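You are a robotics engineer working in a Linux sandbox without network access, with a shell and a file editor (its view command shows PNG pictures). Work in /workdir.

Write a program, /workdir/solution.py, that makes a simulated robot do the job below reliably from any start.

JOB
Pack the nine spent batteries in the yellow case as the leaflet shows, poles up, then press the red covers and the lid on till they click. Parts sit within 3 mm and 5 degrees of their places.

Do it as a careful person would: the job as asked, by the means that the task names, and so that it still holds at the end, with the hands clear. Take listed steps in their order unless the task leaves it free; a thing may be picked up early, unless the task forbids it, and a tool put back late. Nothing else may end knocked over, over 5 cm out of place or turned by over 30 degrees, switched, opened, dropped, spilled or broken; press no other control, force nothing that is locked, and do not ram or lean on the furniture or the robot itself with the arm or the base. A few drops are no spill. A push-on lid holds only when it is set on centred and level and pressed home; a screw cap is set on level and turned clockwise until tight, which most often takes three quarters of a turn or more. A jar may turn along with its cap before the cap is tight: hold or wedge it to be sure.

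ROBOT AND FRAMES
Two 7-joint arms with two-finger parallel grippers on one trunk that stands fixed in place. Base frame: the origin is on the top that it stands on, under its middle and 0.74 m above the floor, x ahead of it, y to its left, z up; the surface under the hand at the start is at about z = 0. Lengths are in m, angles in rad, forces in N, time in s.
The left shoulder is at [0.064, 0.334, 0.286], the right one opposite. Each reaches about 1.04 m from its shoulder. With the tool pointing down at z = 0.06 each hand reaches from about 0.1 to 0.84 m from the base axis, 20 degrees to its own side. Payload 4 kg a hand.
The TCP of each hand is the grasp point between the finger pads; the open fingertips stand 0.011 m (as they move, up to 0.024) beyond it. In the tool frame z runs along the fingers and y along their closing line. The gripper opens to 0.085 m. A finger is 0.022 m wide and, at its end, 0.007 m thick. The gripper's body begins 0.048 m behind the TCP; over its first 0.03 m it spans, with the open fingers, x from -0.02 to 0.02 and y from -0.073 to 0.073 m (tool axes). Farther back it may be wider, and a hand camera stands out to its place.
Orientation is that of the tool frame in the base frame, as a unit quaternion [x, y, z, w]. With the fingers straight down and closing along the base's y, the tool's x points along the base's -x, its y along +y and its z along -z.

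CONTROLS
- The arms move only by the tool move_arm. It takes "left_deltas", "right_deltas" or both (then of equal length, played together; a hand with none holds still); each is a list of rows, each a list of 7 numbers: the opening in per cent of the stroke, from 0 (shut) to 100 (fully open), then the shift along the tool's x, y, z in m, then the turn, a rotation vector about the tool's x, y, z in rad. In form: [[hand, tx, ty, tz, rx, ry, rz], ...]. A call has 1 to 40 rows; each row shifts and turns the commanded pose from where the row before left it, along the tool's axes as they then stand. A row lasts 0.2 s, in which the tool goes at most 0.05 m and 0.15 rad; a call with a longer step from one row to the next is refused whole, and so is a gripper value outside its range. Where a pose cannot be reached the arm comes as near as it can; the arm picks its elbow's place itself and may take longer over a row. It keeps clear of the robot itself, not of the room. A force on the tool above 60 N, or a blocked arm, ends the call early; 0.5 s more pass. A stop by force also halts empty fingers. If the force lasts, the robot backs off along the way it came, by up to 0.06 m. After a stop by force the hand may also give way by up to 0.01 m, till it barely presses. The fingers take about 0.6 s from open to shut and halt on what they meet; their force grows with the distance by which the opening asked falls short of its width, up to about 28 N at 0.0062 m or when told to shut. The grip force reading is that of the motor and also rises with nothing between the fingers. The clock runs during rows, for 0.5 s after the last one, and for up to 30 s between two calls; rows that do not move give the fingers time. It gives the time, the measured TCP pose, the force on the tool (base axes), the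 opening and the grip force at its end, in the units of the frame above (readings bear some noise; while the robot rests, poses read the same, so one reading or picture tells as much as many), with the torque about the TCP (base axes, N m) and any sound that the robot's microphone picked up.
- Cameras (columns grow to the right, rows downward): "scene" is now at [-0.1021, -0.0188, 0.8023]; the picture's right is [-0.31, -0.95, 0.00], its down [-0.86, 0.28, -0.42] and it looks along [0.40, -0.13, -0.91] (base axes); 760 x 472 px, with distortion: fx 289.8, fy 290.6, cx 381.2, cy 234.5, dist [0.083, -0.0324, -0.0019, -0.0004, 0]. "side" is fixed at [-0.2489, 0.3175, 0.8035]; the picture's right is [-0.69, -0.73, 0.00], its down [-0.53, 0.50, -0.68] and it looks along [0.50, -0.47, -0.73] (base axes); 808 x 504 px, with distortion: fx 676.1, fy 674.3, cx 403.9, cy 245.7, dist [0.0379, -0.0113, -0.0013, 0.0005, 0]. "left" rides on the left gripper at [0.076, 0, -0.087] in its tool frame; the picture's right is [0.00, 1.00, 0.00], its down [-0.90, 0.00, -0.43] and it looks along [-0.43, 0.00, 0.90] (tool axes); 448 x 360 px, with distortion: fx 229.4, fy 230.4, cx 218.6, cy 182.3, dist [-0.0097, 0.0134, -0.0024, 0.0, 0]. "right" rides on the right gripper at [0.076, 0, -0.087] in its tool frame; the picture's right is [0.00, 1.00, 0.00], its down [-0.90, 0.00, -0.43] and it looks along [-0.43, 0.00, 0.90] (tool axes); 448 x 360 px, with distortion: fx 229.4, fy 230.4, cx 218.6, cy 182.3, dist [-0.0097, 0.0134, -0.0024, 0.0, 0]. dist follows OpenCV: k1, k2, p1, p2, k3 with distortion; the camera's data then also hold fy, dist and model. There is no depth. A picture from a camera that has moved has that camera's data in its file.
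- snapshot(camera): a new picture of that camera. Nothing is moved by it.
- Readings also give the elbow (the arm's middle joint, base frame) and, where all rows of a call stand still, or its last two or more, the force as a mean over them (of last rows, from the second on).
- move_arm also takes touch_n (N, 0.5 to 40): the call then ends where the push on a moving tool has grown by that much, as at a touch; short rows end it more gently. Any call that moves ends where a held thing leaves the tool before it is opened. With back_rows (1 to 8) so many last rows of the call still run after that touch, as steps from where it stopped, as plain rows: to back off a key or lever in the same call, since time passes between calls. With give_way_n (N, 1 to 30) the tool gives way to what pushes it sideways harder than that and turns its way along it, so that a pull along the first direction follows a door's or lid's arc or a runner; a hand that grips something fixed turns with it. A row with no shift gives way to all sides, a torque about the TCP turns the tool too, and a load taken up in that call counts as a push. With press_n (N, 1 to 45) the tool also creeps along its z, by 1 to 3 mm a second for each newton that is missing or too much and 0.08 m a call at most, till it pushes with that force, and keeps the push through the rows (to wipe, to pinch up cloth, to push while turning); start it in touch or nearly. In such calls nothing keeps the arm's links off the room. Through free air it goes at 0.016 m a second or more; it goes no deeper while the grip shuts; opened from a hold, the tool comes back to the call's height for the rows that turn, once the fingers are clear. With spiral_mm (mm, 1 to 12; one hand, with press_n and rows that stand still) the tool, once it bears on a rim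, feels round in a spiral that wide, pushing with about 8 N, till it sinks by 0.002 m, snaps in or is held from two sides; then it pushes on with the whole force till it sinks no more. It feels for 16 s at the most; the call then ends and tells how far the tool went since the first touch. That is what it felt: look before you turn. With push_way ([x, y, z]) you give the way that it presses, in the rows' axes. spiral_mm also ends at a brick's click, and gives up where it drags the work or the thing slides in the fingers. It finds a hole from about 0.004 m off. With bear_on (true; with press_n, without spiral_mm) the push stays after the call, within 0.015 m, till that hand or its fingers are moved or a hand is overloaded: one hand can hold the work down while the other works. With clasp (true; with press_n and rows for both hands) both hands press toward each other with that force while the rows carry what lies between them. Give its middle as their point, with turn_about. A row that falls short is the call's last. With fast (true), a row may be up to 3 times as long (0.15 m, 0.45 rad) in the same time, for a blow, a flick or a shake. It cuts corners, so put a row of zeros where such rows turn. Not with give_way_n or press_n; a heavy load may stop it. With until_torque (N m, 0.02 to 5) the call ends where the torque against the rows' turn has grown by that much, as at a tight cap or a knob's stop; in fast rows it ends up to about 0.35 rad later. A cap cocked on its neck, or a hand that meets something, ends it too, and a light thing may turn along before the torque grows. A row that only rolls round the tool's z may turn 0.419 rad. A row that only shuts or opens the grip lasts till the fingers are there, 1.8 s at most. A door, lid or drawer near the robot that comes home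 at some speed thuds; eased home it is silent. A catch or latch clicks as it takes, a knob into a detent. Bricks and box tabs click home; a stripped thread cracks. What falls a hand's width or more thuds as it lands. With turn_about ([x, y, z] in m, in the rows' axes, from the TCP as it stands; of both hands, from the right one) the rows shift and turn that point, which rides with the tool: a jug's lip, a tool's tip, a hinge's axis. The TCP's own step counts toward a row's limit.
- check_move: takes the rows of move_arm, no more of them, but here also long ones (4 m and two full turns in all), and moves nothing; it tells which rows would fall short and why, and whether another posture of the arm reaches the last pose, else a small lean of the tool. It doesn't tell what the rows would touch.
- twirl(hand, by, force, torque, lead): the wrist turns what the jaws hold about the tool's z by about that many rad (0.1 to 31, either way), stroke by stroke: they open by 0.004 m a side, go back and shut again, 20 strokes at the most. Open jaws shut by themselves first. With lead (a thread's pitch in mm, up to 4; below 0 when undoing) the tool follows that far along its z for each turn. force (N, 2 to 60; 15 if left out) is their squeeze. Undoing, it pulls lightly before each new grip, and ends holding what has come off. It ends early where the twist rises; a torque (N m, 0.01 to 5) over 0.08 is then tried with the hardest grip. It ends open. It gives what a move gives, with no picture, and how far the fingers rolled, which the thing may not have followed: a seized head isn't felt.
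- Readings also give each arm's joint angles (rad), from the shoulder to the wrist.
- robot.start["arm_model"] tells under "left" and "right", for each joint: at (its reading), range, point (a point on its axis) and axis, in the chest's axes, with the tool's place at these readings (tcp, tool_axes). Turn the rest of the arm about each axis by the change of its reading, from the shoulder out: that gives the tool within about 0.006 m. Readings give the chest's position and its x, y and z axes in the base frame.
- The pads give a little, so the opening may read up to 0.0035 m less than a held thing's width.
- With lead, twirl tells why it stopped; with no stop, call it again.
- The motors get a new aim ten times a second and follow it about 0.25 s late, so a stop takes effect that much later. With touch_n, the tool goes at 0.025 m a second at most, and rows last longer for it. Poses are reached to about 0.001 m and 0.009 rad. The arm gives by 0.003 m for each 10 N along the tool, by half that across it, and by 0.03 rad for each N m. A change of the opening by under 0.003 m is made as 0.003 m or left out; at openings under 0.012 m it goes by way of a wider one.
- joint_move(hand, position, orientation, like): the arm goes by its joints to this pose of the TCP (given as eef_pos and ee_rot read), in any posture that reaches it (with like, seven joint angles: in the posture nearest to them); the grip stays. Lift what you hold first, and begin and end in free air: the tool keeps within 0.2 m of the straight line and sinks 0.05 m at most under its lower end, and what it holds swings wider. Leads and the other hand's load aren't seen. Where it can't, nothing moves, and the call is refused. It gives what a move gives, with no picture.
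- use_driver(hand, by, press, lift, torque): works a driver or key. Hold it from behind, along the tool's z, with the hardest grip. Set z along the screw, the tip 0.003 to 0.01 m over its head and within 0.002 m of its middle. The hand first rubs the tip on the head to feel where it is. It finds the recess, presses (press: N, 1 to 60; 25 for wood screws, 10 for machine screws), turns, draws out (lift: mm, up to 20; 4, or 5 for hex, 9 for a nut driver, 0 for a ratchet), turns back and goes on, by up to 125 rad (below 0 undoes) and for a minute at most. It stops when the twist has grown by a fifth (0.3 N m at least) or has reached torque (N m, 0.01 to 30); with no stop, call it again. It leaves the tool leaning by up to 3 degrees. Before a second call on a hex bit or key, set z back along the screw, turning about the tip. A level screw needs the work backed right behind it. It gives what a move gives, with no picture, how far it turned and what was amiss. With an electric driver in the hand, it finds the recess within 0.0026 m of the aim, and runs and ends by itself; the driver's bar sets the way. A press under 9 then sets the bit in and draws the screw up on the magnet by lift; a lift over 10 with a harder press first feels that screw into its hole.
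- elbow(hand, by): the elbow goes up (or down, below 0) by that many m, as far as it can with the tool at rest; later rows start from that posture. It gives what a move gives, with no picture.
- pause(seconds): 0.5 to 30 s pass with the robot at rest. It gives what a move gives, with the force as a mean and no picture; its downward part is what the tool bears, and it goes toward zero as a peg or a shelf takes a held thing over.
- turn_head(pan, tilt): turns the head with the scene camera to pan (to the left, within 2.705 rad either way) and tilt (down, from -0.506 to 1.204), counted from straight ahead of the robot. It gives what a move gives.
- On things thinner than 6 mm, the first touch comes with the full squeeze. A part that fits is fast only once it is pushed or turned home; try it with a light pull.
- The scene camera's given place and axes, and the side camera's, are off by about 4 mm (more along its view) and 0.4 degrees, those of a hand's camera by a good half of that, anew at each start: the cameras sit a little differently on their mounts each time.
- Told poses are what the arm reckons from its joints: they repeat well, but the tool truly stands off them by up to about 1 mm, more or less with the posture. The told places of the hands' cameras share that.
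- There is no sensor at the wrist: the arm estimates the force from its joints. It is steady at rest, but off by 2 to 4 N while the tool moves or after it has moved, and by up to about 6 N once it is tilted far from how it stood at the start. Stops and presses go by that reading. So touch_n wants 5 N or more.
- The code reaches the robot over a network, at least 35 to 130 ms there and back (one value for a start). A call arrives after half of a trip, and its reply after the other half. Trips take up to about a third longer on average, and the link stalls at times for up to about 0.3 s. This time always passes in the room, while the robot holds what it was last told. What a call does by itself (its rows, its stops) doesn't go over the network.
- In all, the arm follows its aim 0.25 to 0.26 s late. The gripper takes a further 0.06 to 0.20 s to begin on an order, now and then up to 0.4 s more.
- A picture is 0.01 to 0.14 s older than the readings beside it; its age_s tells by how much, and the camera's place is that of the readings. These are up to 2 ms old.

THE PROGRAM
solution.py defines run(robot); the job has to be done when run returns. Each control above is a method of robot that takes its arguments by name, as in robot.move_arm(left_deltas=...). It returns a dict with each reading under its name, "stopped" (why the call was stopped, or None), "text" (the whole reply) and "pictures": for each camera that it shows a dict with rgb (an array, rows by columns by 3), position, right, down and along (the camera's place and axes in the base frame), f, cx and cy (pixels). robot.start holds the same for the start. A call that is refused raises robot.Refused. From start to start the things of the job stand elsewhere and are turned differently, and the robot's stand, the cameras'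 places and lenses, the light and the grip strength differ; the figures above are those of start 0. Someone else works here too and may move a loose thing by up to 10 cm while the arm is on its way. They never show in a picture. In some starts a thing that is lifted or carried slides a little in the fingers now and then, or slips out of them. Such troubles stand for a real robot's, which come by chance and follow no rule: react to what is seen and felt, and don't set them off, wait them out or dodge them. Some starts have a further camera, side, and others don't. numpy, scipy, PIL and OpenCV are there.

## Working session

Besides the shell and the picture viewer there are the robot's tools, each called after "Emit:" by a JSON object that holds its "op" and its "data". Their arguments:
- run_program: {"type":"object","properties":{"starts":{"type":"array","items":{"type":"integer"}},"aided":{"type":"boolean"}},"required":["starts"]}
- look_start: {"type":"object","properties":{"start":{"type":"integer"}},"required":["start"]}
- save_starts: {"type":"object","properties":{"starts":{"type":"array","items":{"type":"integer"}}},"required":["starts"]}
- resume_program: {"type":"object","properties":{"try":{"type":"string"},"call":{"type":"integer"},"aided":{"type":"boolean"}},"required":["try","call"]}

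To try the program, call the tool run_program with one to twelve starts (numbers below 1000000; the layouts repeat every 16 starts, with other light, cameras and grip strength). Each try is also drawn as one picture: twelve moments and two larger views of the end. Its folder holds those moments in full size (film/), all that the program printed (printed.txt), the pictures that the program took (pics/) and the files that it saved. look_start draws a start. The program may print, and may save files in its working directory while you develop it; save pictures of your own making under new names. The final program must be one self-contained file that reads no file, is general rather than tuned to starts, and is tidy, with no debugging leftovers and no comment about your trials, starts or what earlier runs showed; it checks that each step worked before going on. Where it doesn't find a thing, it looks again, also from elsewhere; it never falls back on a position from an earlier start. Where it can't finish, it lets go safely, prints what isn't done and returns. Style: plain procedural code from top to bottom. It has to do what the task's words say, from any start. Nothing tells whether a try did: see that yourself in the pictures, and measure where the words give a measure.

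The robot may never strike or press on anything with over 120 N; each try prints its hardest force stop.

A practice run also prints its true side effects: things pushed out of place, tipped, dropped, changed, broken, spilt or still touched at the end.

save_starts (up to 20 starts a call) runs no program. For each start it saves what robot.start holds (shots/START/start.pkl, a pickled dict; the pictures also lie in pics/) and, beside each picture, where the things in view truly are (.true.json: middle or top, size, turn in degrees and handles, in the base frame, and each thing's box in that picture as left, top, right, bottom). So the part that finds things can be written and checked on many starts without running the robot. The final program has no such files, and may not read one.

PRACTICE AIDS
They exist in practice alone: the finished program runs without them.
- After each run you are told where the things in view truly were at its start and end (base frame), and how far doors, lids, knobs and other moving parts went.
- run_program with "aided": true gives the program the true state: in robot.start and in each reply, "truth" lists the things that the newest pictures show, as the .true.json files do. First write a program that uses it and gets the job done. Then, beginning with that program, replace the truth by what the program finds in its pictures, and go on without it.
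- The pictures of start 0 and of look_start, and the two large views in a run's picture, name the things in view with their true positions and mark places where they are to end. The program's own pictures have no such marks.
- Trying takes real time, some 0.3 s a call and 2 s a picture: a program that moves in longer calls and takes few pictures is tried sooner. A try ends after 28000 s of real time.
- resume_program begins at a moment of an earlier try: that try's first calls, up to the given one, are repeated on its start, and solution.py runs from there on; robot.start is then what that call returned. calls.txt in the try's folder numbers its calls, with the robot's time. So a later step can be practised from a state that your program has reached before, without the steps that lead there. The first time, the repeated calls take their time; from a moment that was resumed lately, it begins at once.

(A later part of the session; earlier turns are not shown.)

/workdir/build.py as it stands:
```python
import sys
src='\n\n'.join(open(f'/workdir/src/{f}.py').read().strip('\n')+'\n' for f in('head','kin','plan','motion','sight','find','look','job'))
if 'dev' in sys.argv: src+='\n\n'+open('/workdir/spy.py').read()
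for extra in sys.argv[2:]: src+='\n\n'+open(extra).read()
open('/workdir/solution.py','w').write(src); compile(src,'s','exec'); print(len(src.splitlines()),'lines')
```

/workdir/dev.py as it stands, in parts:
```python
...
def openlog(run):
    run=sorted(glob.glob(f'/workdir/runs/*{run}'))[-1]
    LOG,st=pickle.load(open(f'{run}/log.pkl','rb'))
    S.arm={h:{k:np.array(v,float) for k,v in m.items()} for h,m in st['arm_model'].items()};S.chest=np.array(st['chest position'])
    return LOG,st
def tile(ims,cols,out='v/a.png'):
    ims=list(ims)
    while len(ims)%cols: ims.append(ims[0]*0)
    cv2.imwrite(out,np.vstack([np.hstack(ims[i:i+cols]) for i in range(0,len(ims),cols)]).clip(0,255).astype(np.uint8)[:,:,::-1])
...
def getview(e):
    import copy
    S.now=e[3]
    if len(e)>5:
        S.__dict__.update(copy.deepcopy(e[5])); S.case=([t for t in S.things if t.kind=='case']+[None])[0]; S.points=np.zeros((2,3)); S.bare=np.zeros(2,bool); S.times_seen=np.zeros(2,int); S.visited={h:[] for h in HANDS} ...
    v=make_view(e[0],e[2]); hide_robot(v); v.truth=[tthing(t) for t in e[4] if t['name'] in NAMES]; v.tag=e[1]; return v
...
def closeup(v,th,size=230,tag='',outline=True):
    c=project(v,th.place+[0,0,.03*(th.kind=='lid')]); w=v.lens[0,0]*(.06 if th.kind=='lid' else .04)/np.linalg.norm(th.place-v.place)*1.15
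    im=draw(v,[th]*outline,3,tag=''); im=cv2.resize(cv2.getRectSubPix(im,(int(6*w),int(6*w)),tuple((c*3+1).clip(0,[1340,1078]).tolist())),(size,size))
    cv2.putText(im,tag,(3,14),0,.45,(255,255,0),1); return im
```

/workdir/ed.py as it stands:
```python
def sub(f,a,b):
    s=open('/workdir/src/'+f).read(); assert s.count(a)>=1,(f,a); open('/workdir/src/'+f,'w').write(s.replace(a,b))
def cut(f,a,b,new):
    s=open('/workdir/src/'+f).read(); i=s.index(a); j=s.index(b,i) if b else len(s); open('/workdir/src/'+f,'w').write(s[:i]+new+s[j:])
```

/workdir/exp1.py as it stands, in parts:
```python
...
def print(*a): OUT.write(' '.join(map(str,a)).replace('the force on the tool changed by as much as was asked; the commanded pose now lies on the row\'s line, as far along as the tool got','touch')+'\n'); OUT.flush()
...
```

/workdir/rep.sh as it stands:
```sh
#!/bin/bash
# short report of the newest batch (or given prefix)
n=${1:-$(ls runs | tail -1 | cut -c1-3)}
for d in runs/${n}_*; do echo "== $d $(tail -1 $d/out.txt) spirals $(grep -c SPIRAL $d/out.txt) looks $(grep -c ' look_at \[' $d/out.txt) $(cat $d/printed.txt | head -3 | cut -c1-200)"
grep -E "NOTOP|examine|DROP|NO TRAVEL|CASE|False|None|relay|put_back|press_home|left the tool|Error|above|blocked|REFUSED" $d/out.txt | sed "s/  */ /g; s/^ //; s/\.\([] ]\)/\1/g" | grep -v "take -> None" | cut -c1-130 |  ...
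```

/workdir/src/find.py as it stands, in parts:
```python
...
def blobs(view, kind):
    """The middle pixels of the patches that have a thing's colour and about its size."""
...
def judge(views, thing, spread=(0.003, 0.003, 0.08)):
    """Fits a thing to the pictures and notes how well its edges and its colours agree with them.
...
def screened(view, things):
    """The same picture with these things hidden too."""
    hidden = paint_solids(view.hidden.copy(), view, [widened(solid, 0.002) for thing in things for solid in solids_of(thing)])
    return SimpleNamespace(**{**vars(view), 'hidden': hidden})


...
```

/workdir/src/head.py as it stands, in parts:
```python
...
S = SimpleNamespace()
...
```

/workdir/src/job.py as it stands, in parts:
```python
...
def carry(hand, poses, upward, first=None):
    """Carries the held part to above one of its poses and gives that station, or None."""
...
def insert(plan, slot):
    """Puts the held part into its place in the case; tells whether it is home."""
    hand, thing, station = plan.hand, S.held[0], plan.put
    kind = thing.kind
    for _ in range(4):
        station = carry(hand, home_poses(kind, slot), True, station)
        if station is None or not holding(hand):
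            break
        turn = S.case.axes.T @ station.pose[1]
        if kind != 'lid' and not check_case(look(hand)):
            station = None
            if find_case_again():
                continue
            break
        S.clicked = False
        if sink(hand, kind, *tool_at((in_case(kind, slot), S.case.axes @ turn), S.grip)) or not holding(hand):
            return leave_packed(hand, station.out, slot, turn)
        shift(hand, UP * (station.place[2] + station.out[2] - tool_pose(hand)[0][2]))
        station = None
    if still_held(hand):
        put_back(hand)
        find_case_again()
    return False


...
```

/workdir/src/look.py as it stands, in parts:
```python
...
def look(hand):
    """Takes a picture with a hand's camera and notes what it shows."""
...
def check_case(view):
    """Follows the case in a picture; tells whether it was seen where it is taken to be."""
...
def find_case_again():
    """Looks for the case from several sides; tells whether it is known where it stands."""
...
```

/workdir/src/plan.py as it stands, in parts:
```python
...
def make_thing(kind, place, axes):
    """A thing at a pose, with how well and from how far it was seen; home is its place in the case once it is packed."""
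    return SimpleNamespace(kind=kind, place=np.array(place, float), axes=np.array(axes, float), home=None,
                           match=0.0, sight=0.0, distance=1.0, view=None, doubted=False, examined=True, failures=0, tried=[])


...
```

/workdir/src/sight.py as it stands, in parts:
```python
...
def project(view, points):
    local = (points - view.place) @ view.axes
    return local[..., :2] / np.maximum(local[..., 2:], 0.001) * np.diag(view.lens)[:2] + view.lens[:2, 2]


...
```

```bash
cd /workdir && ./rep.sh 034 30 | grep -v "look_at -> None" | cut -c1-125; grep -n "NEW" runs/034_start2001/out.txt | sed 's/  */ /g' | cut -c1-100 | tail -5;  grep -n "NEW" runs/034_start2010/out.txt | sed 's/  */ /g' | cut -c1-100 | sed -n 11,17p; python3 - <<'EOF'
import re,glob,cv2,numpy as np
d='runs/033_start2008'
calls=[l.split() for l in open(d+'/calls.txt')]
s=''.join({'snapshot':'S','move_arm':'m','joint_move':'J','turn_head':'h'}[l[3]] for l in calls)
i=s.index('SmSmSmmJJmSJmSJJmSJJmSJJmSJmSJmSJmSJmmmmmm'); k=s[:i].count('S')
F=[f for f in sorted(glob.glob(d+'/pics/*.png')) if '/000_' not in f]
print(len(F),s.count('S'),i,k)
ims=[]
for f in F[k+1:k+17]:
    im=(255*(cv2.imread(f)/255)**.7).astype(np.uint8); cv2.putText(im,f[-13:-4],(3,16),0,.55,(0,255,255),2); ims.append(cv2.resize(im,(336,270)))
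cv2.imwrite('v/a.png',np.vstack([np.hstack(ims[i:i+4]) for i in range(0,16,4)]))
EOF
```

```text
== runs/034_start2001 END calls 441 time 690.0 cpu 30 spirals 1 looks 31 
relay medium cell[ 114 -411 25]up1 # 208 cpu 17
close_in -> False
relay medium cell[ 114 -411 25]up1 # 215 cpu 19
examine pic66 medium cell[ 160 -491 25]up1 m0.48 -> medium cell[ 162 -492 25]up1 m0.42 err[0.5 0.8 0 ] tilt0
== runs/034_start2008 END calls 374 time 592.2 cpu 20 spirals 1 looks 13 
== runs/034_start2010 END calls 710 time 1237.1 cpu 53 spirals 1 looks 21 
# 102 move_arm r [363.3 16.4 148.6] F [-1.2, -0.4, -0.9] w 0.0 stopped in row 5 (right hand): the held thing left the tool; t
examine pic36 large cell[389 31 16]up0 m0.39 -> large cell[389 31 16]up0 m0.30 err[ 0.6 -0.5 0.5] tilt90
relay large cell[389 31 16]up0 # 122 cpu 13
# 139 move_arm l [319.1 44.5 119.7] F [-1.6, 3.4, 2.4] w 0.0158 stopped in row 1 (left hand): the held thing left the tool; t
examine pic45 large cell[324 48 30]up1 m0.37 -> large cell[324 49 30]up1 m0.44 err[ 0.5 -1 0.5] tilt0
# 211 move_arm r [213.1 156.5 148 ] F [-1.3, 0.1, -0.9] w 0.0 stopped in row 5 (right hand): the held thing left the tool; th
examine pic64 medium cell[264 155 13]up0 m0.51 -> medium cell[264 155 13]up0 m0.44 err[-0.1 -0 -0 ] tilt90
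relay medium cell[264 155 13]up0 # 231 cpu 21
close_in -> False
relay medium cell[263 154 13]up0 # 239 cpu 22
close_in -> False
relay medium cell[263 154 13]up0 # 246 cpu 22
examine pic74 medium cell[310 69 12]up-0 m0.61 -> medium cell[309 70 13]up0 m0.35 err[ 0.5 0.1 -0 ] tilt90
relay medium cell[309 70 13]up0 # 273 cpu 25
examine pic80 medium cell[210 39 25]up1 m0.47 -> medium cell[211 40 25]up1 m0.49 err[0.3 0.3 0 ] tilt0
# 391 joint_move l [ 235 -339.9 146.2] F [-1.0, 0.0, 2.5] w 0.0 stopped (left hand): the held thing left the tool; the comman
NO TRAVEL left [ 1.19 0.93 -0.063 0.948 -0.19 1.098 -2.135] [ 1.228 0.611 0.122 1.641 -0.493 0.569 -2.289]
examine pic109 block[ 256 -309 13]up0 m0.45 -> block[ 255 -309 13]up0 m0.45 err[-0.5 0.7 -0 ] tilt90 yaw0
insert -> False
relay block[ 255 -309 13]up0 # 414 cpu 33
# 427 move_arm l [ 256.4 -307.1 123.7] F [-0.5, 2.2, 0.2] w 0.0 stopped in row 5 (left hand): the held thing left the tool; t
examine pic118 block[ 249 -338 8]up0 m0.40 -> block[ 249 -337 8]up0 m0.38 err[ 0.8 -0.2 0.5] tilt90 yaw0
relay block[ 249 -337 8]up0 # 451 cpu 37
examine pic124 block[160 69 24]up1 m0.54 -> block[165 69 24]up1 m0.48 err[0.4 0.3 0 ] tilt0 yaw-1
# 491 move_arm l [166.5 70.8 136.1] F [-1.7, 0.1, -1.6] w 0.0 stopped in row 4 (left hand): the held thing left the tool; the
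examine pic133 block[175 111 13]up0 m0.19 -> block[175 111 13]up0 m0.33 err[-1 -0.1 -0 ] tilt90 yaw0
relay block[175 111 13]up0 # 511 cpu 44
examine pic139 block[300 99 12]up-0 m0.61 -> block[300 98 13]up0 m0.44 err[-0.4 0.3 -0 ] tilt90 yaw-0
relay block[300 98 13]up0 # 540 cpu 47
examine pic145 block[180 109 24]up1 m0.55 -> block[182 110 24]up1 m0.46 err[ 0.5 -0.8 0 ] tilt0 yaw2
17: pic11 NEW block[ 397. -731. 24.]up1 m0.42 d0.40 err[-0.6 2.5 0. ] tilt0 yaw1
21: pic12 NEW cover[ 512. -757. 6.]up1 m0.66 d0.26 err[0.3 1.7 0.5] tilt0 yaw-1
24: pic14 NEW large cell[ 229. -286. 30.]up1 m0.47 d0.26 err[0.9 1.4 0.5] tilt0
39: pic23 NEW block[ 101. -564. 24.]up1 m0.42 d0.27 err[-0.3 1.3 0. ] tilt0 yaw-2
61: pic39 NEW medium cell[ 466. -290. 25.]up1 m0.48 d0.26 err[-0.8 1.6 0. ] tilt0
15: pic15 NEW lid[ 442. -175. 42.]up1 m0.63 d0.28 ? err[ 0.5 -1.8 0.5] tilt0 yaw-2
16: pic15 NEW lid[ 442. -180. 42.]up1 m0.73 d0.24 err[0.6 3.1 0.5] tilt0 yaw0
17: pic15 NEW block[371. 13. 24.]up1 m0.30 d0.35 ? err[-225. -164.7 0. ] tilt0 yaw-25
19: pic15 NEW block[ 54. -86. 24.]up1 m0.35 d0.40 ? err[ 92.2 -65.2 0. ] tilt0 yaw61
20: pic15 NEW large cell[364. 17. 30.]up1 m0.46 d0.33 err[-0.1 -1. 0.5] tilt0
21: pic15 NEW block[ 480. -366. 24.]up1 m0.32 d0.43 ? err[-164.7 23.1 0. ] tilt0 yaw4
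26: pic16 NEW cover[ 390. -457. 6.]up1 m0.67 d0.27 err[0.9 0.7 0.5] tilt0 yaw-2
145 145 364 95
```

View /workdir/v/a.png

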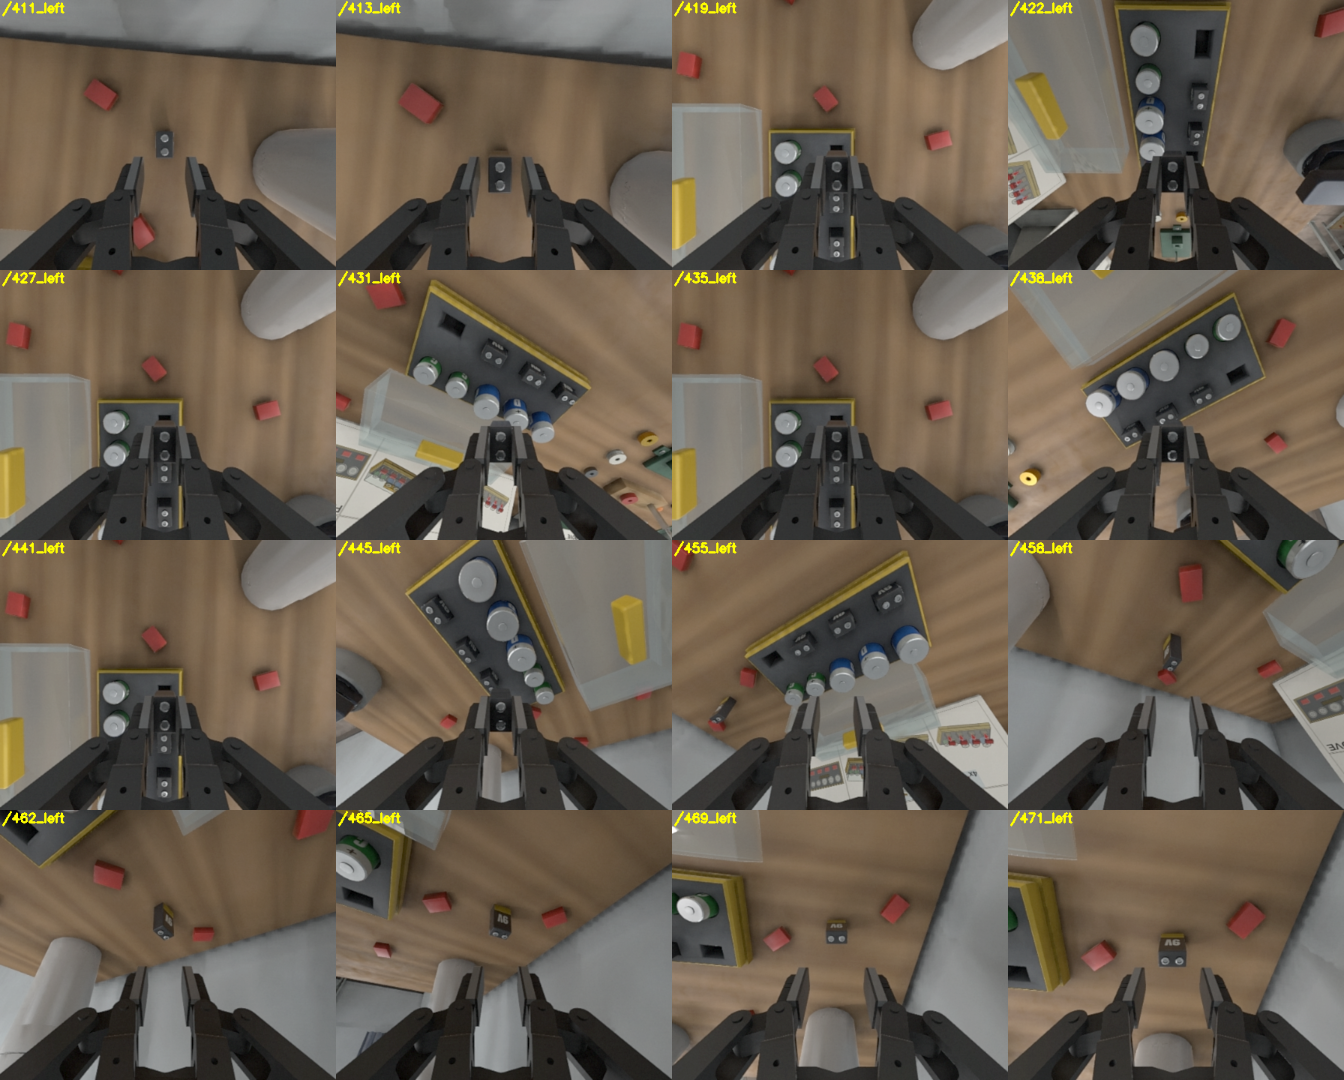

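```bash
cd /workdir && python3 - <<'EOF'
from ed import *
sub('job.py','''    kind = thing.kind
    for _ in range(4):
        station = carry(hand, home_poses''','''    kind, just_found = thing.kind, False
    for _ in range(5):
        station = carry(hand, home_poses''')
sub('job.py','''        if kind != 'lid' and not check_case(look(hand)):
            station = None
            if find_case_again():
                continue
            break
        S.clicked = False
''','''        if kind != 'lid' and not just_found and not check_case(look(hand)):
            station, just_found = None, find_case_again()
            if just_found:
                continue
            break
        S.clicked, just_found = False, False
''')
EOF
sed -n 22,62p runs/034_start2001/out.txt | sed 's/  */ /g; s/# .*//' | cut -c1-70 | tr '\n' ';'; cat > t52.py <<'EOF'
exec(open('dev.py').read())
LOG,_=openlog('034_start2001'); ims=[]
for i,e in enumerate(LOG[:41]):
    if e[0]=='scene' or i<8: continue
    v=getview(e); t=make_thing('medium cell',[.466,-.289,.025],np.eye(3)); u=project(v,t.place)
    d=np.linalg.norm(t.place-v.place)
    if 10<u[0]<438 and 10<u[1]<350 and d<.45:
        r=screened(v,[x for x in S.things if not x.doubted]); m=judge([r],t)
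        print(i,e[1],round(d,2),'m',round(m,2),'s',round(t.sight,2),len(blobs(r,'medium cell')))
        ims.append(closeup(r,t,200,str(i),False))
tile(ims[:12],6)
EOF
python3 t52.py
```

```text
 look_at [ 0.401 -0.107 0.02 ] ; look_at [ 0.327 -0.176 0.02 ] ; pic14 NEW large cell[ 229. -286. 30.]up1 m0.47 d0.26 err[0.9 1.4 0.5]; pic14 GONE large cell[ 229. -286. 30.]up1 err[0.9 1.4 0.5] tilt0; look_at [ 0.344 -0.666 0.02 ] ; look_at [ 0.624 -0.77 0.02 ] ; look_at [ 0.202 -0.322 0.02 ] ; look_at [ 0.444 -0.308 0.02 ] ; look_at [ 0.656 -0.767 0.02 ] ; look_at [ 0.042 -0.247 0.02 ] ; look_at [-0.038 -0.348 0.02 ] ; look_at -> None; look_at [-0.045 -0.304 0.02 ] ; look_at -> None; look_at [ 0.588 -0.178 0.02 ] ; look_at [ 0.302 -0.177 0.02 ] ; look_at [ 0.136 -0.553 0.02 ] ; pic23 NEW block[ 101. -564. 24.]up1 m0.42 d0.27 err[-0.3 1.3 0. ] til; look_at [-0.01 -0.474 0.02 ] ; look_at [ 0.096 -0.738 0.02 ] ; look_at [-0.037 -0.372 0.02 ] ; look_at -> None; look_at [-0.038 -0.678 0.02 ] ; look_at [ 0.674 -0.185 0.02 ] ; look_at [ 0.368 -0.77 0.02 ] ; look_at [ 0.473 -0.614 0.02 ] ; look_at [ 0.694 -0.189 0.02 ] ; look_at [ 0.125 -0.376 0.02 ] ; look_at [-0.012 -0.243 0.02 ] ; look_at [ 0.48 -0.61 0.02] ; look_at [ 0.346 -0.768 0.02 ] ; look_at [-0.045 -0.089 0.02 ] ; look_at [ 0.15 -0.2 0.02] ; look_at [-0.023 -0.077 0.02 ] ; look_at [-0.034 -0.454 0.02 ] ;pack large cell 0 ; parts_to_take large cell ; take large cell[ 310. -314. 30.]up1 [576] ; close_in large cell[ 310. -314. 30.]up1 plan(right lean 0 cost 2.5) ; pic39 NEW medium cell[ 466. -290. 25.]up1 m0.48 d0.26 err[-0.8 1.6 0.; pic39 GONE medium cell[ 466. -290. 25.]up1 err[-0.2 1. 0. ] tilt0;9 study_room 0.43 m 0.08 s 1.0 2
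13 search/look_at 0.29 m 0.5 s 0.64 1
14 search/look_at 0.37 m 0.58 s 0.7 1
18 search/look_at 0.23 m 0.41 s 0.72 1
21 search/look_at 0.26 m 0.54 s 0.67 1
39 pack/take/close_in 0.26 m 0.48 s 1.0 1
40 pack/take/close_in 0.22 m 0.0 s 0.0 0
```

View /workdir/v/a.png

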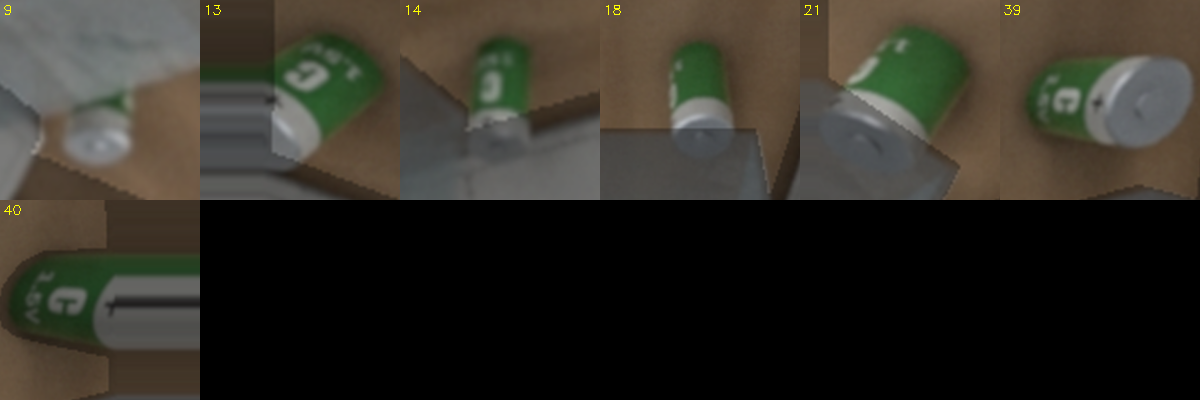

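```bash
cd /workdir && python3 build.py dev
```

```text
1860 lines
```

Emit:
{"op": "run_program", "data": {"starts": [3004,3005,3006,3007,3008,3009,3010,3011,3012,3013,3014,3015], "aided": true}}

```text
start 3004: the program ran to its end; ended at 761 s after 420 calls; force stops 0; side effects: none; picture: runs/035_start3004/film.png
truly, at the start (base frame, m): battery case middle [0.25, -0.283, 0.017], turned -91.0 degrees; large round battery middle [0.44, -0.023, 0.031], turned -95.0 degrees; large round battery middle [0.355, -0.064, 0.031], turned 59.0 degrees; large round battery middle [0.125, -0.178, 0.031], turned 137.0 degrees; medium round battery middle [0.264, -0.088, 0.025], turned -24.0 degrees; medium round battery middle [0.383, -0.123, 0.025], turned -126.0 degrees; block battery middle [0.229, -0.563, 0.024], turned -57.0 degrees; block battery middle [0.218, -0.517, 0.024], turned -89.0 degrees; block battery middle [0.444, -0.49, 0.024], turned 12.0 degrees; block battery middle [0.36, -0.611, 0.024], turned -120.0 degrees; pole cover middle [0.078, -0.505, 0.007], turned 128.0 degrees; pole cover middle [0.141, -0.28, 0.007], turned 169.0 degrees; pole cover middle [0.261, -0.468, 0.007], turned 164.0 degrees; pole cover middle [0.383, -0.538, 0.007], turned -42.0 degrees; battery case lid middle [0.392, -0.295, 0.043], turned -89.0 degrees; twine stand leaflet middle [0.577, 0.215, 0.133], turned -90.0 degrees
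truly, at the end (base frame, m): battery case middle [0.25, -0.283, 0.017], turned -91.0 degrees; large round battery middle [0.276, -0.289, 0.039], turned -97.0 degrees; large round battery middle [0.277, -0.243, 0.039], turned 73.0 degrees; large round battery middle [0.278, -0.196, 0.039], turned 165.0 degrees; medium round battery middle [0.275, -0.373, 0.033], turned -25.0 degrees; medium round battery middle [0.275, -0.334, 0.033], turned -172.0 degrees; block battery middle [0.215, -0.31, 0.032], turned -92.0 degrees; block battery middle [0.214, -0.366, 0.032], turned -91.0 degrees; block battery middle [0.218, -0.198, 0.032], turned 89.0 degrees; block battery middle [0.217, -0.254, 0.032], turned -91.0 degrees; pole cover middle [0.214, -0.366, 0.053], turned -91.0 degrees; pole cover middle [0.215, -0.31, 0.053], turned 89.0 degrees; pole cover middle [0.217, -0.254, 0.053], turned -91.0 degrees; pole cover middle [0.218, -0.198, 0.053], turned -91.0 degrees; battery case lid middle [0.25, -0.283, 0.059], turned -91.0 degrees

start 3005: the program ran to its end; ended at 1550 s after 812 calls; force stops 0; side effects: tw pulley was pushed out of place; picture: runs/035_start3005/film.png
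truly, at the start (base frame, m): battery case middle [0.273, -0.149, 0.017], turned -89.0 degrees; large round battery middle [0.39, 0.076, 0.031], turned -165.0 degrees; large round battery middle [0.319, 0.069, 0.031], turned -116.0 degrees; large round battery middle [0.466, 0.072, 0.031], turned 126.0 degrees; medium round battery middle [0.173, -0.159, 0.025], turned -140.0 degrees; medium round battery middle [0.201, 0.076, 0.025], turned -128.0 degrees; block battery middle [0.459, -0.384, 0.024], turned 60.0 degrees; block battery middle [0.47, -0.338, 0.024], turned -11.0 degrees; block battery middle [0.344, -0.41, 0.024], turned 92.0 degrees; block battery middle [0.176, -0.26, 0.024], turned -61.0 degrees; pole cover middle [0.134, -0.096, 0.007], turned 143.0 degrees; pole cover middle [0.169, -0.452, 0.007], turned -83.0 degrees; pole cover middle [0.338, -0.361, 0.007], turned -118.0 degrees; pole cover middle [0.134, -0.368, 0.007], turned 123.0 degrees; battery case lid middle [0.433, -0.112, 0.043], turned -83.0 degrees; battery leaflet middle [0.622, -0.136, 0.133], turned -89.0 degrees
truly, at the end (base frame, m): battery case middle [0.273, -0.149, 0.017], turned -89.0 degrees; large round battery middle [0.299, -0.155, 0.039], turned 48.0 degrees; large round battery middle [0.297, -0.061, 0.039], turned -115.0 degrees; large round battery middle [0.298, -0.107, 0.039], turned 83.0 degrees; medium round battery middle [0.3, -0.198, 0.033], turned -109.0 degrees; medium round battery middle [0.301, -0.238, 0.033], turned -82.0 degrees; block battery middle [0.238, -0.122, 0.032], turned 91.0 degrees; block battery middle [0.237, -0.066, 0.032], turned 91.0 degrees; block battery middle [0.24, -0.178, 0.032], turned 91.0 degrees; block battery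 middle [0.24, -0.234, 0.032], turned -89.0 degrees; pole cover middle [0.24, -0.234, 0.053], turned -89.0 degrees; pole cover middle [0.238, -0.122, 0.053], turned -89.0 degrees; pole cover middle [0.237, -0.066, 0.053], turned -89.0 degrees; pole cover middle [0.24, -0.178, 0.053], turned -89.0 degrees; battery case lid middle [0.273, -0.149, 0.059], turned -89.0 degrees

start 3006: the simulator could not run this start; take another

start 3007: the program ran to its end; ended at 1018 s after 558 calls; force stops 0; side effects: none; picture: runs/035_start3007/film.png
truly, at the start (base frame, m): battery case middle [0.288, -0.255, 0.017], turned -90.0 degrees; large round battery middle [0.464, -0.124, 0.031], turned 108.0 degrees; large round battery middle [0.335, 0.01, 0.031], turned -172.0 degrees; large round battery middle [0.322, -0.052, 0.031], turned 5.0 degrees; medium round battery middle [0.112, -0.153, 0.025], turned -128.0 degrees; medium round battery middle [0.154, -0.069, 0.025], turned 19.0 degrees; block battery middle [0.086, -0.232, 0.024], turned 158.0 degrees; block battery middle [0.318, -0.506, 0.024], turned -19.0 degrees; block battery middle [0.13, -0.431, 0.024], turned 112.0 degrees; block battery middle [0.341, -0.452, 0.024], turned -145.0 degrees; pole cover middle [0.15, -0.368, 0.007], turned 103.0 degrees; pole cover middle [0.431, -0.545, 0.007], turned 120.0 degrees; pole cover middle [0.48, -0.488, 0.007], turned -126.0 degrees; pole cover middle [0.262, -0.446, 0.007], turned 36.0 degrees; battery case lid middle [0.443, -0.312, 0.043], turned -88.0 degrees; battery leaflet middle [0.623, -0.247, 0.133], turned -91.0 degrees
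truly, at the end (base frame, m): battery case middle [0.288, -0.255, 0.017], turned -90.0 degrees; large round battery middle [0.316, -0.167, 0.039], turned 123.0 degrees; large round battery middle [0.315, -0.213, 0.039], turned -172.0 degrees; large round battery middle [0.315, -0.26, 0.039], turned 4.0 degrees; medium round battery middle [0.316, -0.305, 0.033], turned -98.0 degrees; medium round battery middle [0.315, -0.345, 0.033], turned -23.0 degrees; block battery middle [0.255, -0.283, 0.032], turned 90.0 degrees; block battery middle [0.254, -0.171, 0.032], turned 90.0 degrees; block battery middle [0.255, -0.339, 0.032], turned 90.0 degrees; block battery middle [0.254, -0.227, 0.032], turned -91.0 degrees; pole cover middle [0.255, -0.339, 0.053], turned 90.0 degrees; pole cover middle [0.254, -0.227, 0.053], turned 89.0 degrees; pole cover middle [0.254, -0.171, 0.053], turned -90.0 degrees; pole cover middle [0.255, -0.283, 0.053], turned 90.0 degrees; battery case lid middle [0.288, -0.255, 0.059], turned -90.0 degrees

start 3008: the program ran to its end; ended at 766 s after 452 calls; force stops 0; side effects: none; picture: runs/035_start3008/film.png
truly, at the start (base frame, m): battery case middle [0.234, -0.097, 0.017], turned -86.0 degrees; large round battery middle [0.11, 0.103, 0.031], turned -165.0 degrees; large round battery middle [0.218, 0.164, 0.031], turned -66.0 degrees; large round battery middle [0.324, 0.18, 0.031], turned -179.0 degrees; medium round battery middle [0.395, 0.075, 0.025], turned -170.0 degrees; medium round battery middle [0.439, 0.169, 0.025], turned 140.0 degrees; block battery middle [0.119, -0.192, 0.024], turned -102.0 degrees; block battery middle [0.339, -0.417, 0.024], turned 126.0 degrees; block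 battery middle [0.213, -0.335, 0.024], turned -127.0 degrees; block battery middle [0.351, -0.35, 0.024], turned 132.0 degrees; pole cover middle [0.39, -0.257, 0.007], turned 70.0 degrees; pole cover middle [0.05, -0.242, 0.007], turned 112.0 degrees; pole cover middle [0.327, -0.258, 0.007], turned -14.0 degrees; pole cover middle [0.284, -0.311, 0.007], turned 80.0 degrees; battery case lid middle [0.389, -0.095, 0.043], turned -94.0 degrees; battery leaflet middle [0.577, -0.105, 0.133], turned -90.0 degrees
truly, at the end (base frame, m): battery case middle [0.235, -0.098, 0.017], turned -86.0 degrees; large round battery middle [0.255, -0.008, 0.039], turned 154.0 degrees; large round battery middle [0.259, -0.054, 0.039], turned -107.0 degrees; large round battery middle [0.262, -0.101, 0.039], turned 140.0 degrees; medium round battery middle [0.268, -0.185, 0.033], turned 164.0 degrees; medium round battery middle [0.265, -0.145, 0.033], turned 130.0 degrees; block battery middle [0.199, -0.072, 0.032], turned -86.0 degrees; block battery middle [0.207, -0.184, 0.032], turned 94.0 degrees; block battery middle [0.203, -0.128, 0.032], turned -86.0 degrees; block battery middle [0.194, -0.016, 0.032], turned -86.0 degrees; pole cover middle [0.203, -0.128, 0.053], turned 94.0 degrees; pole cover middle [0.207, -0.184, 0.053], turned -86.0 degrees; pole cover middle [0.199, -0.072, 0.053], turned -86.0 degrees; pole cover middle [0.194, -0.016, 0.053], turned 94.0 degrees; battery case lid middle [0.235, -0.098, 0.059], turned -86.0 degrees

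start 3009: the simulator could not run this start; take another

start 3010: the program ran to its end; ended at 813 s after 448 calls; force stops 0; side effects: none; picture: runs/035_start3010/film.png
truly, at the start (base frame, m): battery case middle [0.3, -0.15, 0.017], turned -93.0 degrees; large round battery middle [0.213, 0.045, 0.031], turned -23.0 degrees; large round battery middle [0.367, 0.072, 0.031], turned 115.0 degrees; large round battery middle [0.215, 0.152, 0.031], turned -166.0 degrees; medium round battery middle [0.456, 0.126, 0.025], turned -40.0 degrees; medium round battery middle [0.297, 0.131, 0.025], turned 14.0 degrees; block battery middle [0.463, -0.403, 0.024], turned -82.0 degrees; block battery middle [0.097, -0.206, 0.024], turned -170.0 degrees; block battery middle [0.519, -0.481, 0.024], turned 147.0 degrees; block battery middle [0.252, -0.381, 0.024], turned -174.0 degrees; pole cover middle [0.334, -0.421, 0.007], turned -75.0 degrees; pole cover middle [0.188, -0.207, 0.007], turned -145.0 degrees; pole cover middle [0.436, -0.329, 0.007], turned 122.0 degrees; pole cover middle [0.145, -0.435, 0.007], turned 42.0 degrees; battery case lid middle [0.451, -0.16, 0.043], turned -91.0 degrees; battery leaflet middle [0.627, -0.155, 0.133], turned -90.0 degrees
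truly, at the end (base frame, m): battery case middle [0.3, -0.15, 0.017], turned -93.0 degrees; large round battery middle [0.326, -0.157, 0.039], turned -71.0 degrees; large round battery middle [0.331, -0.063, 0.039], turned 109.0 degrees; large round battery middle [0.329, -0.111, 0.039], turned 131.0 degrees; medium round battery middle [0.321, -0.241, 0.033], turned -119.0 degrees; medium round battery middle [0.324, -0.201, 0.033], turned 8.0 degrees; block battery middle [0.27, -0.064, 0.032], turned -93.0 degrees; block battery middle [0.264, -0.175, 0.032], turned -94.0 degrees; block battery middle [0.261, -0.232, 0.032], turned 87.0 degrees; block battery middle [0.267, -0.119, 0.032], turned -93.0 degrees; pole cover middle [0.267, -0.119, 0.053], turned -93.0 degrees; pole cover middle [0.27, -0.064, 0.053], turned -93.0 degrees; pole cover middle [0.264, -0.175, 0.053], turned 86.0 degrees; pole cover middle [0.261, -0.232, 0.053], turned 87.0 degrees; battery case lid middle [0.3, -0.15, 0.059], turned -93.0 degrees

start 3011: the program ran to its end; ended at 620 s after 372 calls; force stops 0; side effects: none; picture: runs/035_start3011/film.png
truly, at the start (base frame, m): battery case middle [0.238, -0.105, 0.017], turned -90.0 degrees; large round battery middle [0.112, 0.17, 0.031], turned -12.0 degrees; large round battery middle [0.206, 0.129, 0.031], turned 153.0 degrees; large round battery middle [0.27, 0.096, 0.031], turned 125.0 degrees; medium round battery middle [0.103, -0.097, 0.025], turned 116.0 degrees; medium round battery middle [0.395, 0.121, 0.025], turned 121.0 degrees; block battery middle [0.404, -0.33, 0.024], turned -106.0 degrees; block battery middle [0.331, -0.335, 0.024], turned 74.0 degrees; block battery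 middle [0.227, -0.401, 0.024], turned 77.0 degrees; block battery middle [0.24, -0.348, 0.024], turned -92.0 degrees; pole cover middle [0.134, -0.17, 0.007], turned 169.0 degrees; pole cover middle [0.156, -0.383, 0.007], turned -75.0 degrees; pole cover middle [0.447, -0.383, 0.007], turned -65.0 degrees; pole cover middle [0.351, -0.394, 0.007], turned 78.0 degrees; battery case lid middle [0.38, -0.072, 0.043], turned -87.0 degrees; battery leaflet middle [0.569, -0.094, 0.133], turned -90.0 degrees
truly, at the end (base frame, m): battery case middle [0.235, -0.106, 0.017], turned -90.0 degrees; large round battery middle [0.263, -0.064, 0.039], turned -57.0 degrees; large round battery middle [0.262, -0.111, 0.039], turned 108.0 degrees; large round battery middle [0.263, -0.018, 0.039], turned 124.0 degrees; medium round battery middle [0.261, -0.196, 0.033], turned 145.0 degrees; medium round battery middle [0.262, -0.156, 0.033], turned 121.0 degrees; block battery middle [0.202, -0.022, 0.032], turned -90.0 degrees; block battery middle [0.202, -0.078, 0.032], turned 90.0 degrees; block battery middle [0.201, -0.19, 0.032], turned 89.0 degrees; block battery middle [0.201, -0.133, 0.032], turned -91.0 degrees; pole cover middle [0.202, -0.022, 0.053], turned -90.0 degrees; pole cover middle [0.201, -0.19, 0.053], turned -91.0 degrees; pole cover middle [0.202, -0.078, 0.053], turned 90.0 degrees; pole cover middle [0.201, -0.133, 0.053], turned 89.0 degrees; battery case lid middle [0.235, -0.106, 0.059], turned -90.0 degrees

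start 3012: the program ran to its end; ended at 865 s after 485 calls; force stops 0; side effects: none; picture: runs/035_start3012/film.png
truly, at the start (base frame, m): battery case middle [0.236, -0.08, 0.017], turned -91.0 degrees; large round battery middle [0.123, 0.209, 0.031], turned 18.0 degrees; large round battery middle [0.402, 0.143, 0.031], turned -51.0 degrees; large round battery middle [0.299, 0.111, 0.031], turned -79.0 degrees; medium round battery middle [0.106, 0.051, 0.025], turned 161.0 degrees; medium round battery middle [0.084, -0.021, 0.025], turned 27.0 degrees; block battery middle [0.282, -0.248, 0.024], turned -66.0 degrees; block battery middle [0.205, -0.312, 0.024], turned 13.0 degrees; block battery middle [0.276, -0.386, 0.024], turned 17.0 degrees; block battery middle [0.374, -0.257, 0.024], turned -62.0 degrees; pole cover middle [0.135, -0.196, 0.007], turned -153.0 degrees; pole cover middle [0.443, -0.345, 0.007], turned 123.0 degrees; pole cover middle [0.35, -0.314, 0.007], turned -105.0 degrees; pole cover middle [0.548, -0.37, 0.007], turned -3.0 degrees; battery case lid middle [0.4, -0.095, 0.043], turned -88.0 degrees; battery leaflet middle [0.577, -0.105, 0.133], turned -90.0 degrees
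truly, at the end (base frame, m): battery case middle [0.236, -0.08, 0.017], turned -91.0 degrees; large round battery middle [0.263, -0.087, 0.039], turned 92.0 degrees; large round battery middle [0.264, -0.04, 0.039], turned -98.0 degrees; large round battery middle [0.266, 0.007, 0.039], turned -96.0 degrees; medium round battery middle [0.262, -0.13, 0.033], turned 175.0 degrees; medium round battery middle [0.261, -0.17, 0.033], turned 100.0 degrees; block battery middle [0.204, 0.005, 0.032], turned -92.0 degrees; block battery middle [0.202, -0.107, 0.032], turned 89.0 degrees; block battery middle [0.201, -0.164, 0.032], turned -91.0 degrees; block battery middle [0.203, -0.052, 0.032], turned -91.0 degrees; pole cover middle [0.202, -0.107, 0.053], turned -91.0 degrees; pole cover middle [0.204, 0.005, 0.053], turned -92.0 degrees; pole cover middle [0.203, -0.052, 0.053], turned -91.0 degrees; pole cover middle [0.201, -0.164, 0.053], turned 89.0 degrees; battery case lid middle [0.236, -0.08, 0.059], turned -91.0 degrees

start 3013: the program ran to its end; ended at 685 s after 406 calls; force stops 0; side effects: none; picture: runs/035_start3013/film.png
truly, at the start (base frame, m): battery case middle [0.241, -0.1, 0.017], turned -88.0 degrees; large round battery middle [0.081, -0.116, 0.031], turned 138.0 degrees; large round battery middle [0.149, 0.077, 0.031], turned 141.0 degrees; large round battery middle [0.364, 0.091, 0.031], turned -112.0 degrees; medium round battery middle [0.371, 0.189, 0.025], turned -66.0 degrees; medium round battery middle [0.306, 0.168, 0.025], turned -67.0 degrees; block battery middle [0.197, -0.279, 0.024], turned 27.0 degrees; block battery middle [0.266, -0.341, 0.024], turned -26.0 degrees; block battery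 middle [0.149, -0.335, 0.024], turned 47.0 degrees; block battery middle [0.247, -0.254, 0.024], turned -17.0 degrees; pole cover middle [0.21, 0.055, 0.007], turned -97.0 degrees; pole cover middle [0.336, -0.321, 0.007], turned -157.0 degrees; pole cover middle [0.123, -0.176, 0.007], turned 24.0 degrees; pole cover middle [0.499, -0.368, 0.007], turned -61.0 degrees; battery case lid middle [0.386, -0.108, 0.043], turned -89.0 degrees; battery leaflet middle [0.577, -0.105, 0.133], turned -90.0 degrees
truly, at the end (base frame, m): battery case middle [0.241, -0.1, 0.017], turned -88.0 degrees; large round battery middle [0.267, -0.058, 0.039], turned 140.0 degrees; large round battery middle [0.268, -0.105, 0.039], turned 128.0 degrees; large round battery middle [0.265, -0.011, 0.039], turned -125.0 degrees; medium round battery middle [0.27, -0.149, 0.033], turned -80.0 degrees; medium round battery middle [0.271, -0.189, 0.033], turned -141.0 degrees; block battery middle [0.209, -0.129, 0.032], turned 92.0 degrees; block battery middle [0.206, -0.073, 0.032], turned -88.0 degrees; block battery middle [0.21, -0.185, 0.032], turned -88.0 degrees; block battery middle [0.204, -0.017, 0.032], turned -88.0 degrees; pole cover middle [0.206, -0.073, 0.053], turned -88.0 degrees; pole cover middle [0.209, -0.129, 0.053], turned -88.0 degrees; pole cover middle [0.204, -0.017, 0.053], turned 92.0 degrees; pole cover middle [0.21, -0.185, 0.053], turned -88.0 degrees; battery case lid middle [0.241, -0.1, 0.059], turned -88.0 degrees

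start 3014: the program ran to its end; ended at 759 s after 441 calls; force stops 0; side effects: none; picture: runs/035_start3014/film.png
truly, at the start (base frame, m): battery case middle [0.242, -0.1, 0.017], turned -90.0 degrees; large round battery middle [0.05, -0.112, 0.031], turned -172.0 degrees; large round battery middle [0.478, 0.153, 0.031], turned 100.0 degrees; large round battery middle [0.392, 0.098, 0.031], turned 145.0 degrees; medium round battery middle [0.285, 0.131, 0.025], turned -2.0 degrees; medium round battery middle [0.059, 0.066, 0.025], turned -72.0 degrees; block battery middle [0.253, -0.262, 0.024], turned 14.0 degrees; block battery middle [0.303, -0.298, 0.024], turned 101.0 degrees; block battery middle [0.431, -0.42, 0.024], turned -84.0 degrees; block battery middle [0.147, -0.076, 0.024], turned 73.0 degrees; pole cover middle [0.226, -0.324, 0.007], turned 74.0 degrees; pole cover middle [-0.012, -0.237, 0.007], turned -15.0 degrees; pole cover middle [0.36, -0.289, 0.007], turned -135.0 degrees; pole cover middle [0.284, -0.416, 0.007], turned -27.0 degrees; battery case lid middle [0.396, -0.066, 0.043], turned -93.0 degrees; battery leaflet middle [0.577, -0.105, 0.133], turned -90.0 degrees
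truly, at the end (base frame, m): battery case middle [0.242, -0.1, 0.017], turned -90.0 degrees; large round battery middle [0.268, -0.059, 0.039], turned -157.0 degrees; large round battery middle [0.269, -0.012, 0.039], turned 56.0 degrees; large round battery middle [0.269, -0.106, 0.039], turned 130.0 degrees; medium round battery middle [0.269, -0.15, 0.033], turned 13.0 degrees; medium round battery middle [0.269, -0.19, 0.033], turned -71.0 degrees; block battery middle [0.208, -0.016, 0.032], turned 90.0 degrees; block battery middle [0.208, -0.184, 0.032], turned 90.0 degrees; block battery middle [0.208, -0.129, 0.032], turned -90.0 degrees; block battery middle [0.208, -0.072, 0.032], turned 90.0 degrees; pole cover middle [0.208, -0.072, 0.053], turned 90.0 degrees; pole cover middle [0.208, -0.129, 0.053], turned 90.0 degrees; pole cover middle [0.208, -0.016, 0.053], turned -90.0 degrees; pole cover middle [0.208, -0.184, 0.053], turned -90.0 degrees; battery case lid middle [0.242, -0.1, 0.059], turned -90.0 degrees

start 3015: the program ran to its end; ended at 803 s after 463 calls; force stops 0; side effects: none; picture: runs/035_start3015/film.png
truly, at the start (base frame, m): battery case middle [0.234, -0.085, 0.017], turned -93.0 degrees; large round battery middle [0.387, 0.1, 0.031], turned -135.0 degrees; large round battery middle [0.098, 0.049, 0.031], turned 121.0 degrees; large round battery middle [0.109, -0.106, 0.031], turned 109.0 degrees; medium round battery middle [0.43, 0.202, 0.025], turned 108.0 degrees; medium round battery middle [0.251, 0.155, 0.025], turned -119.0 degrees; block battery middle [0.267, -0.326, 0.024], turned 4.0 degrees; block battery middle [0.382, -0.35, 0.024], turned -123.0 degrees; block battery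 middle [0.13, -0.236, 0.024], turned -166.0 degrees; block battery middle [0.485, -0.348, 0.024], turned -125.0 degrees; pole cover middle [0.382, -0.401, 0.007], turned -165.0 degrees; pole cover middle [0.151, -0.381, 0.007], turned -18.0 degrees; pole cover middle [0.197, -0.327, 0.007], turned 67.0 degrees; pole cover middle [0.248, -0.269, 0.007], turned 135.0 degrees; battery case lid middle [0.387, -0.151, 0.043], turned -89.0 degrees; battery leaflet middle [0.577, -0.105, 0.133], turned -90.0 degrees
truly, at the end (base frame, m): battery case middle [0.234, -0.085, 0.017], turned -93.0 degrees; large round battery middle [0.266, 0.001, 0.039], turned -154.0 degrees; large round battery middle [0.261, -0.093, 0.039], turned 163.0 degrees; large round battery middle [0.264, -0.046, 0.039], turned 151.0 degrees; medium round battery middle [0.258, -0.137, 0.033], turned 44.0 degrees; medium round battery middle [0.256, -0.176, 0.033], turned -108.0 degrees; block battery middle [0.203, -0.055, 0.032], turned 86.0 degrees; block battery middle [0.205, 0.001, 0.032], turned -94.0 degrees; block battery middle [0.199, -0.11, 0.032], turned 86.0 degrees; block battery middle [0.196, -0.167, 0.032], turned -94.0 degrees; pole cover middle [0.199, -0.11, 0.053], turned 86.0 degrees; pole cover middle [0.196, -0.167, 0.053], turned -94.0 degrees; pole cover middle [0.203, -0.055, 0.053], turned 86.0 degrees; pole cover middle [0.205, 0.001, 0.053], turned 86.0 degrees; battery case lid middle [0.234, -0.085, 0.059], turned -93.0 degrees
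```

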